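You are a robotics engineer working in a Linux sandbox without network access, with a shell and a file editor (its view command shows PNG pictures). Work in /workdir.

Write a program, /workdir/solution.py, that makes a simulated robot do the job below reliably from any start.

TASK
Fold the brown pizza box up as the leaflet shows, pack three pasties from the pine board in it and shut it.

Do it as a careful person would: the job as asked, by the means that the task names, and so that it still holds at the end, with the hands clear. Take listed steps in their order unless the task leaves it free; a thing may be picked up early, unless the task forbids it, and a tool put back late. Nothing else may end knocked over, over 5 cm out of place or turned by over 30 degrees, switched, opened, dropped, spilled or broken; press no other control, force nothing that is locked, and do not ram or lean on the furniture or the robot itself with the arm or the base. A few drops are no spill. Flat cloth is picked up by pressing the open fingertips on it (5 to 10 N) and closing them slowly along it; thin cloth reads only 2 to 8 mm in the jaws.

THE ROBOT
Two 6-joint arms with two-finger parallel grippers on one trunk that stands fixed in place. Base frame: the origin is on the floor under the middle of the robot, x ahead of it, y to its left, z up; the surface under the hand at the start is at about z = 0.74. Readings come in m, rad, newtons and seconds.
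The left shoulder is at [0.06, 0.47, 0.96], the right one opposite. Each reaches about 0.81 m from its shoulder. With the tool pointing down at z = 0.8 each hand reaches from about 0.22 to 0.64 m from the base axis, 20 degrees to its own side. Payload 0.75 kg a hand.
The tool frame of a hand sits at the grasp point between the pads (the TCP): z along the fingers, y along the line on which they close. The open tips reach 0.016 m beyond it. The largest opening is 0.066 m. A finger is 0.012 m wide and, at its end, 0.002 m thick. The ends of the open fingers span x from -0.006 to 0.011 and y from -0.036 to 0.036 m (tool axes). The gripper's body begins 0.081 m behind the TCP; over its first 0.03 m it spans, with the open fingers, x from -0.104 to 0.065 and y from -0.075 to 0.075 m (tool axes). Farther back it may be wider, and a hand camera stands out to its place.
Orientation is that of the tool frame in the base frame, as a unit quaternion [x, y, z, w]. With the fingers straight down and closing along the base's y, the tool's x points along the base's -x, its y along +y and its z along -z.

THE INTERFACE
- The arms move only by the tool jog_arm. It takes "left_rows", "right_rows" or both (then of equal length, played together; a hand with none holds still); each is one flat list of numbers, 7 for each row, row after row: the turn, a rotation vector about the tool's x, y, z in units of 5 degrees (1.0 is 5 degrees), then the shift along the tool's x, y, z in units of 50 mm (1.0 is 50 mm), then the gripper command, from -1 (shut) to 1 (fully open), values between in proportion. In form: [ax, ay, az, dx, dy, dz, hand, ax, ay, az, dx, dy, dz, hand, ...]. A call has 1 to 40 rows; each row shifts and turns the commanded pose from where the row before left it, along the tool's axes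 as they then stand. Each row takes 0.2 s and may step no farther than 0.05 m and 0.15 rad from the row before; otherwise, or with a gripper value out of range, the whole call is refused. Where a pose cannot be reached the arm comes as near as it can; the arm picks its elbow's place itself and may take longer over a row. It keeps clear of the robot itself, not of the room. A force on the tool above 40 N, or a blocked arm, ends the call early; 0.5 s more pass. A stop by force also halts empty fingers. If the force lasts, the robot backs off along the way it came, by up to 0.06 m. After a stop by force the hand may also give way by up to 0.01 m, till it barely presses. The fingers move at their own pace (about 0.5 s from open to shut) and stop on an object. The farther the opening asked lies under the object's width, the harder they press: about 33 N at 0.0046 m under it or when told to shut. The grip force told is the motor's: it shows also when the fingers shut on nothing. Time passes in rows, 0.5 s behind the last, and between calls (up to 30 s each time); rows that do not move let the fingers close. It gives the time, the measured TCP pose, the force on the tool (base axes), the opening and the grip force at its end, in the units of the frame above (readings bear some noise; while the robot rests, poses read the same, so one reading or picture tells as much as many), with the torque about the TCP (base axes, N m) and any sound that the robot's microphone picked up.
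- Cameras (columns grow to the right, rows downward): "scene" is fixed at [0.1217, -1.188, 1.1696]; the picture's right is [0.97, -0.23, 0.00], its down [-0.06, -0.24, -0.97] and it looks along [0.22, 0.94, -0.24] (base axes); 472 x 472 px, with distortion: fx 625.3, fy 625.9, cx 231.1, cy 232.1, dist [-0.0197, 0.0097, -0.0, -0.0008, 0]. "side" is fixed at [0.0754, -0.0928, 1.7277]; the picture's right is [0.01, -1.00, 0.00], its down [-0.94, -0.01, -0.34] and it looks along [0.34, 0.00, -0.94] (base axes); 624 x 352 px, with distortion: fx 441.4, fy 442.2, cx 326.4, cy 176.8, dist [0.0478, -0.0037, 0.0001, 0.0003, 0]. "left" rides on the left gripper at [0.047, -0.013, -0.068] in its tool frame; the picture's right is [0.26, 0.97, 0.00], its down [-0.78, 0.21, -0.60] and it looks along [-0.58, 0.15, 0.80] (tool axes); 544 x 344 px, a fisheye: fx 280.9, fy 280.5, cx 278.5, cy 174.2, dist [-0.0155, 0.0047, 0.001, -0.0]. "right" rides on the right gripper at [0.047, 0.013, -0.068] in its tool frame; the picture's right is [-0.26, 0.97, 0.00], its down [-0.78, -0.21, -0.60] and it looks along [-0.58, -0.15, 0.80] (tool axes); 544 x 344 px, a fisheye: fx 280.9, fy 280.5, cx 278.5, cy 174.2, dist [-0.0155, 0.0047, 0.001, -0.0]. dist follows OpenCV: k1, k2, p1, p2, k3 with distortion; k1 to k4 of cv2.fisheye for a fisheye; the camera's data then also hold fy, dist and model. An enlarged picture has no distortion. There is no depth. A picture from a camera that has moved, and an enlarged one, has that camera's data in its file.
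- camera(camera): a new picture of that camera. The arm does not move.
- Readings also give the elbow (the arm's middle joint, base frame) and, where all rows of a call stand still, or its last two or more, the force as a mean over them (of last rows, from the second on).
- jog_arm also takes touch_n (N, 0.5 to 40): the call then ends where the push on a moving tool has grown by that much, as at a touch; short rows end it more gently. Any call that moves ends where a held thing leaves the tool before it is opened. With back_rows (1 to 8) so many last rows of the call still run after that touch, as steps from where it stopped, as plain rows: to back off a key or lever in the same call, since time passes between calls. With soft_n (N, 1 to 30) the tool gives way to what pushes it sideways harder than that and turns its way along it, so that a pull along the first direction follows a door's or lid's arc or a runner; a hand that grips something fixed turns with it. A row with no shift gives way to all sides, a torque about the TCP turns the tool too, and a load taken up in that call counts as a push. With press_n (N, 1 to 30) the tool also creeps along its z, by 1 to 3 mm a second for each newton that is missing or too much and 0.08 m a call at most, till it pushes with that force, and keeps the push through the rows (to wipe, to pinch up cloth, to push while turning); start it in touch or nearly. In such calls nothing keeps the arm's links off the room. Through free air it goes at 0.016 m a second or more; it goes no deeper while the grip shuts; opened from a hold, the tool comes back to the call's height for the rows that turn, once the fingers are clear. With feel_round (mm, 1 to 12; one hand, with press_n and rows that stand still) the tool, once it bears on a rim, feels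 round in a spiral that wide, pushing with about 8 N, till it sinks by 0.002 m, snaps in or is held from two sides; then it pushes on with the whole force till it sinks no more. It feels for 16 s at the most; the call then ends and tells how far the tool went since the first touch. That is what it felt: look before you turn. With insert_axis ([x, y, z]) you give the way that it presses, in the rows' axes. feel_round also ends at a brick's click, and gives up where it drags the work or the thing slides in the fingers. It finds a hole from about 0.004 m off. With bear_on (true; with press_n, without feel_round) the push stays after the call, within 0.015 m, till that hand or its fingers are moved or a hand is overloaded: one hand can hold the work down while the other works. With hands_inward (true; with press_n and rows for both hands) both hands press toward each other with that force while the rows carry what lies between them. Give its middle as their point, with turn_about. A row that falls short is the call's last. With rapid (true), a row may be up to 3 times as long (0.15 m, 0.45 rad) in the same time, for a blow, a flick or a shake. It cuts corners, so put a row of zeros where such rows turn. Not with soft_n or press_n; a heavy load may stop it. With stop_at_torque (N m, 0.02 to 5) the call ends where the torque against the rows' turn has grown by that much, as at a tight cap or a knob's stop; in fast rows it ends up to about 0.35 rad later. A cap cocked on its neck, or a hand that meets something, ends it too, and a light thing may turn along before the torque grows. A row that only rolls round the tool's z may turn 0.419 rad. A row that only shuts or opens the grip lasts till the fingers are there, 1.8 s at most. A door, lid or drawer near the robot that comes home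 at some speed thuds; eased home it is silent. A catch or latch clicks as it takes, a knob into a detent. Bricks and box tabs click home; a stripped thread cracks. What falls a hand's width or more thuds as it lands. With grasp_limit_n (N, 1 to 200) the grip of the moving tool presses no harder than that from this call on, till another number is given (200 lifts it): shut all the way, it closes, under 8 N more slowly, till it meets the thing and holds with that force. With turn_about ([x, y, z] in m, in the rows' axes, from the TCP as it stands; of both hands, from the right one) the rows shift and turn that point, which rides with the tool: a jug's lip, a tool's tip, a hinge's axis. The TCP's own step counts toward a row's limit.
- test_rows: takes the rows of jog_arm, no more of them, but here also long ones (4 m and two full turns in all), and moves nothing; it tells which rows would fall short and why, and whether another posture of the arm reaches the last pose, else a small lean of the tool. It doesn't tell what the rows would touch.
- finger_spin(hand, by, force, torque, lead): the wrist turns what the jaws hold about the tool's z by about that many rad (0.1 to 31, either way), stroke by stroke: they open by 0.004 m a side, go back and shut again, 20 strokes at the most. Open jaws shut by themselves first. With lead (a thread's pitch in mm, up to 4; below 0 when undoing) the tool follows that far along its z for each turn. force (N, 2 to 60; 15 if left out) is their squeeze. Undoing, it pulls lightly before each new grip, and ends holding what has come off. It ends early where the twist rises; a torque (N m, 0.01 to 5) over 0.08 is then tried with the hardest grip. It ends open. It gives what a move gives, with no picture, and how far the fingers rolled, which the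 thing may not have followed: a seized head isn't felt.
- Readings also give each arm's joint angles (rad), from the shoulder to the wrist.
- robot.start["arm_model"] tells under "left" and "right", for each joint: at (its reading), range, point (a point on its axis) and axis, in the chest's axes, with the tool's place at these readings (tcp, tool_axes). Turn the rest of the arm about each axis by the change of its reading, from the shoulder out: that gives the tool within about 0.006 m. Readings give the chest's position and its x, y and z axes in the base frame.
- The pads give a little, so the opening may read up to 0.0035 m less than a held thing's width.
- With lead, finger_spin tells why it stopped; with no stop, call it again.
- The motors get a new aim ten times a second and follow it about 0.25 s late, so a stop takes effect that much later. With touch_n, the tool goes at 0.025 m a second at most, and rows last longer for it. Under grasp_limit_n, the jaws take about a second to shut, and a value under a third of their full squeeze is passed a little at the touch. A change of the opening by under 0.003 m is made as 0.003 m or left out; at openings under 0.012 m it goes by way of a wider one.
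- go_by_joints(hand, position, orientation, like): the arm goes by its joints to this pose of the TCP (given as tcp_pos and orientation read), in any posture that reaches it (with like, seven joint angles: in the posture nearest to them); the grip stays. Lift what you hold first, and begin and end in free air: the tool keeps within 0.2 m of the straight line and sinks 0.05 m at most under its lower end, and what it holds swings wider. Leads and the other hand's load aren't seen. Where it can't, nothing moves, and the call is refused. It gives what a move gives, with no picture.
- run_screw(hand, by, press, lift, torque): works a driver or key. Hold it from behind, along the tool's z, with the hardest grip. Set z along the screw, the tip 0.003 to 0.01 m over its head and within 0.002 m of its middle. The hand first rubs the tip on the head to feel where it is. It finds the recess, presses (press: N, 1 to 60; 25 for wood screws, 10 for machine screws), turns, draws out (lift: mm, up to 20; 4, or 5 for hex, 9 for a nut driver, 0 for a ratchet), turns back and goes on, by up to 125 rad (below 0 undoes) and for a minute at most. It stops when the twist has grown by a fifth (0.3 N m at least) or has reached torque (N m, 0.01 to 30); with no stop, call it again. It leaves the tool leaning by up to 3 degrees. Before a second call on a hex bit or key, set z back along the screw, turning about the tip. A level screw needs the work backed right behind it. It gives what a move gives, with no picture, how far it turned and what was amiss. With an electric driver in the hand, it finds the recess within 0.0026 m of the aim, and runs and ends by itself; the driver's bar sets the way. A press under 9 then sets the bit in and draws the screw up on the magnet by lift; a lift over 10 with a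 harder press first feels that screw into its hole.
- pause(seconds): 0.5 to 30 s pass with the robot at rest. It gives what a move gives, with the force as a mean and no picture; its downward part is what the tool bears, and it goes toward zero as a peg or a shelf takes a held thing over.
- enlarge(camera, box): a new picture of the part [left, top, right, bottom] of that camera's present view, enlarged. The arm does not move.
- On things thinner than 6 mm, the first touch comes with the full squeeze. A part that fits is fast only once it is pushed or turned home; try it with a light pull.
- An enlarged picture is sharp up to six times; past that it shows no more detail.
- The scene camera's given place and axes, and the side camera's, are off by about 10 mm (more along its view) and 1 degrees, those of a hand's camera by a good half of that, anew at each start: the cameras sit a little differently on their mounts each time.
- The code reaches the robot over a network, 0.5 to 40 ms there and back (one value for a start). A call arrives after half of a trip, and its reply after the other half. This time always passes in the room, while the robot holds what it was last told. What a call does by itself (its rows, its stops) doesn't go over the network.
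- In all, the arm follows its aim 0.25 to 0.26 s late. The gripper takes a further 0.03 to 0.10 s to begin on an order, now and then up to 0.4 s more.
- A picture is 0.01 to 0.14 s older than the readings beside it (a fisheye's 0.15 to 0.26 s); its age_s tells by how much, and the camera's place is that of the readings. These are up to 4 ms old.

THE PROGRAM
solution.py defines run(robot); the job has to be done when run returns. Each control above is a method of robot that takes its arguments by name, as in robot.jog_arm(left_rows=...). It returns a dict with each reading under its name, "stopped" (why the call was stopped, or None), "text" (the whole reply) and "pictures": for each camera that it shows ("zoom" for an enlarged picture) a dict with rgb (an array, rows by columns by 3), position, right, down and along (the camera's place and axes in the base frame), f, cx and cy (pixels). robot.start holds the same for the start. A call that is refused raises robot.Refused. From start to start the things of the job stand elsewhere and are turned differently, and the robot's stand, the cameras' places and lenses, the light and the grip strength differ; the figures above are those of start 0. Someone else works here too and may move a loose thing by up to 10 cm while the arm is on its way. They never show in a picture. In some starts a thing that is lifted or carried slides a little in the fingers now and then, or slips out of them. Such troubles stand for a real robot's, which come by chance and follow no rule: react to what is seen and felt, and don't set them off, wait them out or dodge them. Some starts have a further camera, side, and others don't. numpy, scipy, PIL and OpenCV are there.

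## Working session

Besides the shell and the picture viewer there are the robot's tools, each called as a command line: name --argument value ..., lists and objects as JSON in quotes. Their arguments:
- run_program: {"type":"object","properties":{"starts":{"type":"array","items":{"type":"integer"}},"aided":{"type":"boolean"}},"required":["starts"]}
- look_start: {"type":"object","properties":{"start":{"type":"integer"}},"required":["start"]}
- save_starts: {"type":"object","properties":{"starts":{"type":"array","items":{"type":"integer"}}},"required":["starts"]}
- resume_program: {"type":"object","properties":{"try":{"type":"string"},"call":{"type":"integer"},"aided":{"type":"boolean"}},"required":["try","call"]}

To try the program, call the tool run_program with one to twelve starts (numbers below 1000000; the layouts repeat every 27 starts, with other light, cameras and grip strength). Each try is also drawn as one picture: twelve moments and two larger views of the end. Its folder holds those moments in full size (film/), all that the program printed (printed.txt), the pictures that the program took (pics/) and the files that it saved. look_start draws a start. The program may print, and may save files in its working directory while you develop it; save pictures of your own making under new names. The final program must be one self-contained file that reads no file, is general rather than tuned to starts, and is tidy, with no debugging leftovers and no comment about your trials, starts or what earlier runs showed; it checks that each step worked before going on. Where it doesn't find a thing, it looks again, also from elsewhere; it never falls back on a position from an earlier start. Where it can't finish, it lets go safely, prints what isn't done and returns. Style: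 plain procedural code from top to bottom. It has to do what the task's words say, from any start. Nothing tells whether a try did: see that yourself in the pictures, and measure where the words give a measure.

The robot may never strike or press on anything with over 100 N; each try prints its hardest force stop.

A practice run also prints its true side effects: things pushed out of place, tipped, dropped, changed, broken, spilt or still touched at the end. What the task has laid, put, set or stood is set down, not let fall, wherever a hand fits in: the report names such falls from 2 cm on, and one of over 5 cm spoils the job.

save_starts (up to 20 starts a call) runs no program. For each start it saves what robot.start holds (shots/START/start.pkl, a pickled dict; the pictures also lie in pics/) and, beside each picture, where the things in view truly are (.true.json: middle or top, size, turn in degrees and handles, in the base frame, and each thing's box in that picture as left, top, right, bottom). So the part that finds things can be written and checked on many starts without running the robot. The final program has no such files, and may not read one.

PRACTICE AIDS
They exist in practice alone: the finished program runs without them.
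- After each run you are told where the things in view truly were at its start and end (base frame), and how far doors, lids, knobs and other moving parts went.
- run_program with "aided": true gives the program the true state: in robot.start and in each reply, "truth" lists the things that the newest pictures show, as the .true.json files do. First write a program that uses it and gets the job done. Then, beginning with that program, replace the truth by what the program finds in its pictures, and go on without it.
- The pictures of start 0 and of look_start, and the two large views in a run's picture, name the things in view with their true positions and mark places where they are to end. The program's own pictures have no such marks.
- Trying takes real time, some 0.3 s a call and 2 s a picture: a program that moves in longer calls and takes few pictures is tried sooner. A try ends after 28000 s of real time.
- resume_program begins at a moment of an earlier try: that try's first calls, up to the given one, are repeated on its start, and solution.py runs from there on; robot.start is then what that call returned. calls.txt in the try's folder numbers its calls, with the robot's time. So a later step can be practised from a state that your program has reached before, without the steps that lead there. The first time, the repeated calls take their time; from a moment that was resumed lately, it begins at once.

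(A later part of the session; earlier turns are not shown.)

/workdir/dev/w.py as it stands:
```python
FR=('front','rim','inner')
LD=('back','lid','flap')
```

View /workdir/t.png

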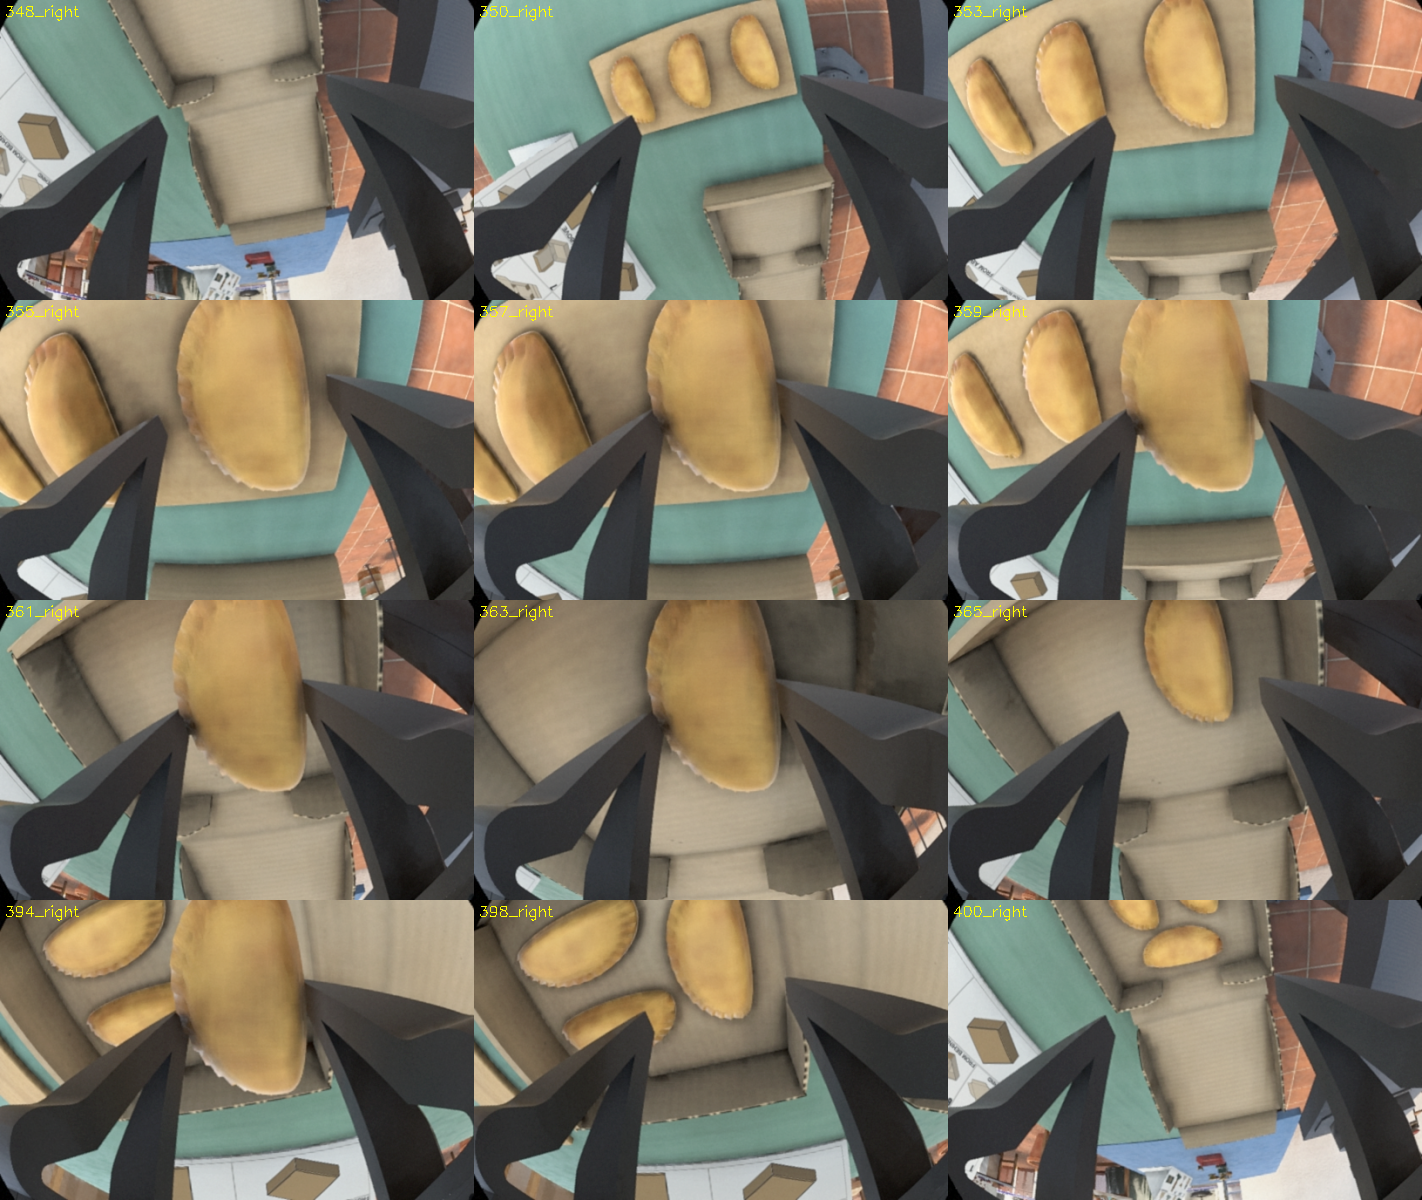

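```bash
cd /workdir; cat runs/054*/printed.txt; cat runs/050*/solution.py runs/051*/solution.py runs/052*/solution.py runs/053*/solution.py; cat runs/051*/printed.txt runs/052*/printed.txt runs/053*/printed.txt | cut -c1-220; nproc; free -g
```

```text
   true front=89.4 rim=90.0 inner=89.1 back=90.5 lid=60.3 flap=63.1 near=89.2 nfe=89.6 nbe=90.1 nw=91.4 far=90.4 ffe=90.6 fbe=90.1 fw=91.2 box 395,21,1 est 399.6,16.8,0.4
[half: call 283, 538 s]
True (193, 3) 90.22046373031013 59.680407004000315 64.30109571835716
   true front=89.4 rim=90.0 inner=89.1 back=90.5 lid=58.6 flap=63.1 near=89.2 nfe=89.6 nbe=90.0 nw=91.4 far=90.4 ffe=90.6 fbe=90.0 fw=91.2 box 395,18,1 est 399.2,15.0,0.8
288 tuck [-0.2, -80.1, 134.8] F[-5, -4, 2] w0 90.5 57.9 63.3 91.4 91.2 box 395,16,1
290 tuck [-0.3, -78.0, 124.6] F[2, -2, 4] w0 90.3 60.1 81.4 91.4 91.2 box 394,17,1
292 tuck [-1.8, -77.0, 100.8] F[1, -2, 3] w0 90.5 59.3 107.7 91.4 91.2 box 394,16,1
294 tuck [-4.9, -74.5, 87.4] F[-3, -4, 3] w0 90.5 62.7 119.4 91.4 91.2 box 392,12,1
296 tuck [-5.7, -75.2, 73.7] F[0, -4, 5] w0 90.0 68.1 123.2 91.4 91.2 box 391,11,1
298 tuck [-3.4, -81.0, 51.0] F[0, -4, 5] w0 86.5 78.9 116.1 91.4 91.2 box 393,10,1
300 off [1.8, -73.4, 91.0] F[-4, -6, 0] w0 86.6 84.5 90.7 91.2 91.0 box 392,8,1
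302 press [-2.0, -73.7, 42.9] F[0, -2, 8] w0 88.6 93.5 86.4 91.2 90.9 box 392,8,1
   true front=89.4 rim=90.0 inner=89.1 back=88.5 lid=93.5 flap=86.4 near=89.2 nfe=89.6 nbe=90.8 nw=91.2 far=90.4 ffe=90.6 fbe=89.5 fw=90.9 box 392,8,1 est 399.2,15.0,0.8
[shut: call 307, 562 s]
exec(open('/workdir/dev/h.py').read()); exec(open('/workdir/dev/w.py').read())
@guarded
def run(robot):
    init(robot,'049','front2')
    raise_lid(); mark('lid'); angles(); pic('scene'); NOW['robot'].pause(seconds=20); pic('scene'); angles(); pic('left')
exec(open('/workdir/dev/h.py').read()); exec(open('/workdir/dev/w.py').read())
@guarded
def run(robot):
    init(robot,'050','lid')
    expect('back',40,10)
    inspect({'back':40}); angles(); print(known('back'),NOW['seen'][1:]); mark('seen')
    for s in (-1,1):
        roll_wing(s)
        inspect({'back':known('back'),wing_name(s):80}); angles(); print(known('back'),known(wing_name(s)),NOW['seen'][1:]); mark('roll%d'%s)
exec(open('/workdir/dev/h.py').read()); exec(open('/workdir/dev/w.py').read())
@guarded
def run(robot):
    init(robot,'051','roll1')
    for s in (-1,1):
        squeeze_wing(s)
        inspect({'back':known('back'),wing_name(s):95}); angles(); print(known('back'),known(wing_name(s)),NOW['seen'][1:]); mark('sq%d'%s)
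exec(open('/workdir/dev/h.py').read()); exec(open('/workdir/dev/w.py').read())
@guarded
def run(robot):
    init(robot,'052','sq1')
    fold_flap()
    inspect({'back':known('back'),'flap':65}); angles(); print(known('back'),known('flap'),NOW['seen'][1:]); mark('flap')
    shut_lid(); NOW['robot'].pause(seconds=10); pic('scene'); pic('left'); pic('right'); angles(); mark('shut')
   true front=89.4 rim=90.1 inner=89.0 back=35.8 near=89.2 nfe=89.6 nbe=84.5 far=90.4 ffe=90.6 fbe=88.0 box 398,24,1 est 403.8,18.5,0.3
35.12621005823896 (92, 3)
[seen: call 210, 390 s]
213 pinch [-115.3, 250.8, 112.0] F[-3, 1, 0] w2 0.5 36.7 -0.8 1.2 box 398,24,1
214 45 [-108.2, 228.9, 137.7] F[1, -2, -8] w2 42.4 42.2 -2.1 1.2 box 398,24,1
215 90 [-89.0, 210.8, 154.8] F[-6, 0, -4] w2 86.8 48.5 -4.2 1.2 box 398,24,1
216 110 [-79.5, 206.3, 157.7] F[-4, -2, -6] w2 106.6 50.2 -4.0 1.2 box 398,24,1
217 125 [-72.8, 204.1, 158.9] F[-4, 0, -6] w2 121.2 51.8 -4.0 -2.1 box 398,24,1
218 140 [-68.9, 205.1, 157.4] F[-7, 2, -4] w2 132.2 52.9 -4.9 -14.8 box 398,24,1
220 140 [-68.5, 204.7, 157.6] F[-6, 0, -4] w2 132.7 54.1 -6.3 -14.7 box 398,24,1
   true front=89.4 rim=90.1 inner=89.0 back=36.0 lid=-2.2 near=89.2 nfe=89.6 nbe=84.5 nw=77.3 far=90.4 ffe=90.6 fbe=88.0 box 398,24,1 est 402.8,18.1,0.1
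33.91181606933966 82.45649877331496 (100, 1)
[roll-1: call 225, 423 s]
228 pinch [113.4, 256.6, 103.3] F[2, 1, 2] w2 0.0 34.0 -1.4 -1.4 box 398,24,1
229 45 [105.9, 236.7, 129.5] F[10, -2, -3] w2 42.4 37.7 0.1 -1.4 box 398,24,1
230 90 [87.8, 219.3, 146.7] F[7, -2, -2] w2 87.1 42.4 0.2 -1.4 box 398,24,1
231 110 [78.5, 215.7, 149.2] F[10, -4, -4] w2 107.9 44.0 0.3 -1.4 box 398,24,1
232 125 [72.1, 214.0, 150.2] F[9, -3, -3] w2 122.8 45.8 -0.1 -1.4 box 398,24,1
233 140 [67.6, 215.6, 148.4] F[9, -2, -3] w2 136.0 46.4 -0.2 -15.1 box 398,24,1
235 140 [66.7, 215.8, 148.8] F[7, -3, -5] w2 136.5 47.3 -1.3 -15.1 box 398,24,1
   true front=89.4 rim=90.1 inner=89.1 back=36.4 flap=-4.0 near=89.2 nfe=89.6 nbe=84.6 nw=77.2 far=90.4 ffe=90.6 fbe=88.0 fw=79.5 box 397,24,1 est 402.2,19.0,0.3
34.54062283549515 80.88084098332764 (90, 2)
[roll1: call 240, 456 s]
243 fork [-106.5, 262.7, 102.9] F[-4, -1, 2] w40 77.2 36.4 -1.8 -4.0 box 397,24,1
244 fork [-90.2, 263.2, 104.5] F[-5, 0, 2] w40 102.1 36.0 -1.8 -4.0 box 396,23,1
245 fork [-76.4, 261.9, 107.0] F[-6, -1, 2] w37 119.6 34.7 -1.6 -4.0 box 396,23,1
246 fork [-64.8, 258.7, 110.5] F[-1, -1, 0] w29 137.2 37.1 -3.3 -4.0 box 396,23,1
  !! 247 stopped in row 2 (left hand): the held thing left the tool; the commanded pose is now the measured one
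248 fork [-62.9, 258.5, 109.8] F[-3, -1, -2] w20 152.4 36.1 -2.3 -4.0 box 395,22,1
249 fork [-63.3, 258.8, 109.1] F[3, -3, 2] w6 172.0 34.4 -0.7 -4.0 box 394,22,1
   true front=89.4 rim=90.1 inner=89.1 back=33.1 flap=-3.8 near=89.2 nfe=89.6 nbe=84.0 nw=91.5 far=90.4 ffe=90.6 fbe=87.9 fw=79.5 box 395,22,1 est 399.7,17.6,-0.1
31.512770026885853 97.02476861441973 (80, 8)
[sq-1: call 255, 478 s]
258 fork [104.8, 266.1, 91.3] F[8, 0, -4] w38 79.4 33.1 -1.7 -3.8 box 395,22,1
259 fork [88.9, 265.1, 92.7] F[10, 0, -3] w38 107.3 33.6 -1.7 -3.8 box 395,22,1
260 fork [76.8, 264.4, 94.0] F[10, 0, -4] w36 123.7 32.6 -1.7 -3.8 box 395,22,1
261 fork [67.4, 261.4, 98.6] F[11, -1, -4] w28 137.1 32.9 -2.1 -3.8 box 395,22,1
262 fork [63.1, 260.7, 100.8] F[11, 0, -5] w19 151.9 33.5 -2.0 -3.8 box 395,22,1
263 fork [62.0, 262.5, 98.2] F[-1, 0, 3] w6 172.0 32.1 -1.6 -3.8 box 395,22,1
   true front=89.4 rim=90.1 inner=89.1 back=31.0 flap=-3.8 near=89.2 nfe=89.6 nbe=83.9 nw=91.5 far=90.4 ffe=90.6 fbe=87.9 fw=91.2 box 395,21,1 est 399.4,17.2,0.4
29.207343406294527 92.21640742664589 (93, 4)
[sq1: call 269, 500 s]
273 flap [0.2, 280.6, 126.5] F[-3, 4, 2] w2 29.9 -0.0 115.5 box 395,21,1
   true front=89.4 rim=90.0 inner=89.1 back=30.5 flap=63.4 near=89.2 nfe=89.6 nbe=83.9 nw=91.4 far=90.4 ffe=90.6 fbe=87.9 fw=91.2 box 395,21,1 est 399.6,16.8,0.4
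29.46183738056383 64.35496679638798 (95, 5)
[flap: call 278, 524 s]
282 50 [2.9, 236.2, 154.4] F[-1, 0, -5] w3 48.6 0.4 63.3 91.4 91.2 box 395,21,1
284 70 [1.1, 166.4, 188.3] F[0, 0, -3] w20 67.6 3.0 63.3 91.4 91.2 box 395,20,1
286 85 [1.6, 107.3, 151.8] F[-4, 3, 1] w50 82.6 5.7 63.2 91.4 91.2 box 395,20,1
288 100 [3.1, 86.2, 97.7] F[-4, 5, 3] w66 90.5 8.4 63.2 91.4 91.2 box 395,20,1 tilt3 z5
290 115 [6.9, 77.5, 95.6] F[-5, 5, 3] w66 90.6 17.5 63.2 91.4 91.2 box 396,16,1
292 128 [6.0, 69.0, 89.4] F[-4, 5, 6] w66 90.5 29.2 63.2 91.4 91.2 box 396,16,1
294 140 [5.6, 60.8, 83.9] F[0, 2, 0] w66 90.5 40.9 63.2 91.4 91.2 box 396,16,1
296 153 [5.5, 53.2, 75.3] F[1, 1, -1] w66 90.5 54.6 63.1 91.4 91.2 box 396,16,1
[half: call 296, 542 s]
299 tuck [6.3, -96.2, 104.0] F[-1, -3, 14] w66 84.7 72.5 58.5 90.3 90.3 box 398,15,2 tilt5 z9
301 tuck [8.6, -85.3, 100.5] F[-6, -12, 11] w66 86.7 85.6 59.4 89.5 89.6 box 400,20,2 tilt20 z33
303 tuck [13.7, -80.1, 101.1] F[-4, -18, 17] w66 86.6 85.9 60.4 89.5 89.6 box 405,24,2 tilt21 z34
305 tuck [17.0, -82.3, 95.5] F[-2, -18, 30] w66 86.6 86.3 58.9 89.4 89.5 box 407,25,3 tilt19 z32
  !! 306 stopped in row 3 (right hand): the force on the tool passed its limit at 47 N (the readings are from after the stop); the commanded pose is now the measured one
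olution.py", line 7, in run
    shut_lid(); NOW['robot'].pause(seconds=10); pic('scene'); pic('left'); pic('right'); angles(); mark('shut')
    ~~~~~~~~^^
  File "/workdir/src/k_shut.py", line 27, in shut_lid
    move(right=[stop(v, z, 8, width, push)], left=[rear(156, 48, 0, 40, 65, 1, push)], speed=6); pic('scene'); sh('tuck', 'right', -1, *W)
    ~~~~^^^^^^^^^^^^^^^^^^^^^^^^^^^^^^^^^^^^^^^^^^^^^^^^^^^^^^^^^^^^^^^^^^^^^^^^^^^^^^^^^^^^^^^
  File "/workdir/src/b_arms.py", line 159, in move
    raise Trouble(stop)
<run_path>.Trouble: stopped in row 3 (right hand): the force on the tool passed its limit at 47 N (the readings are from after the stop); the commanded pose is now the measured one

[error: call 306, 552 s]
2
               total        used        free      shared  buff/cache   available
Mem:               3           0           3           0           0           3
Swap:              0           0           0
```

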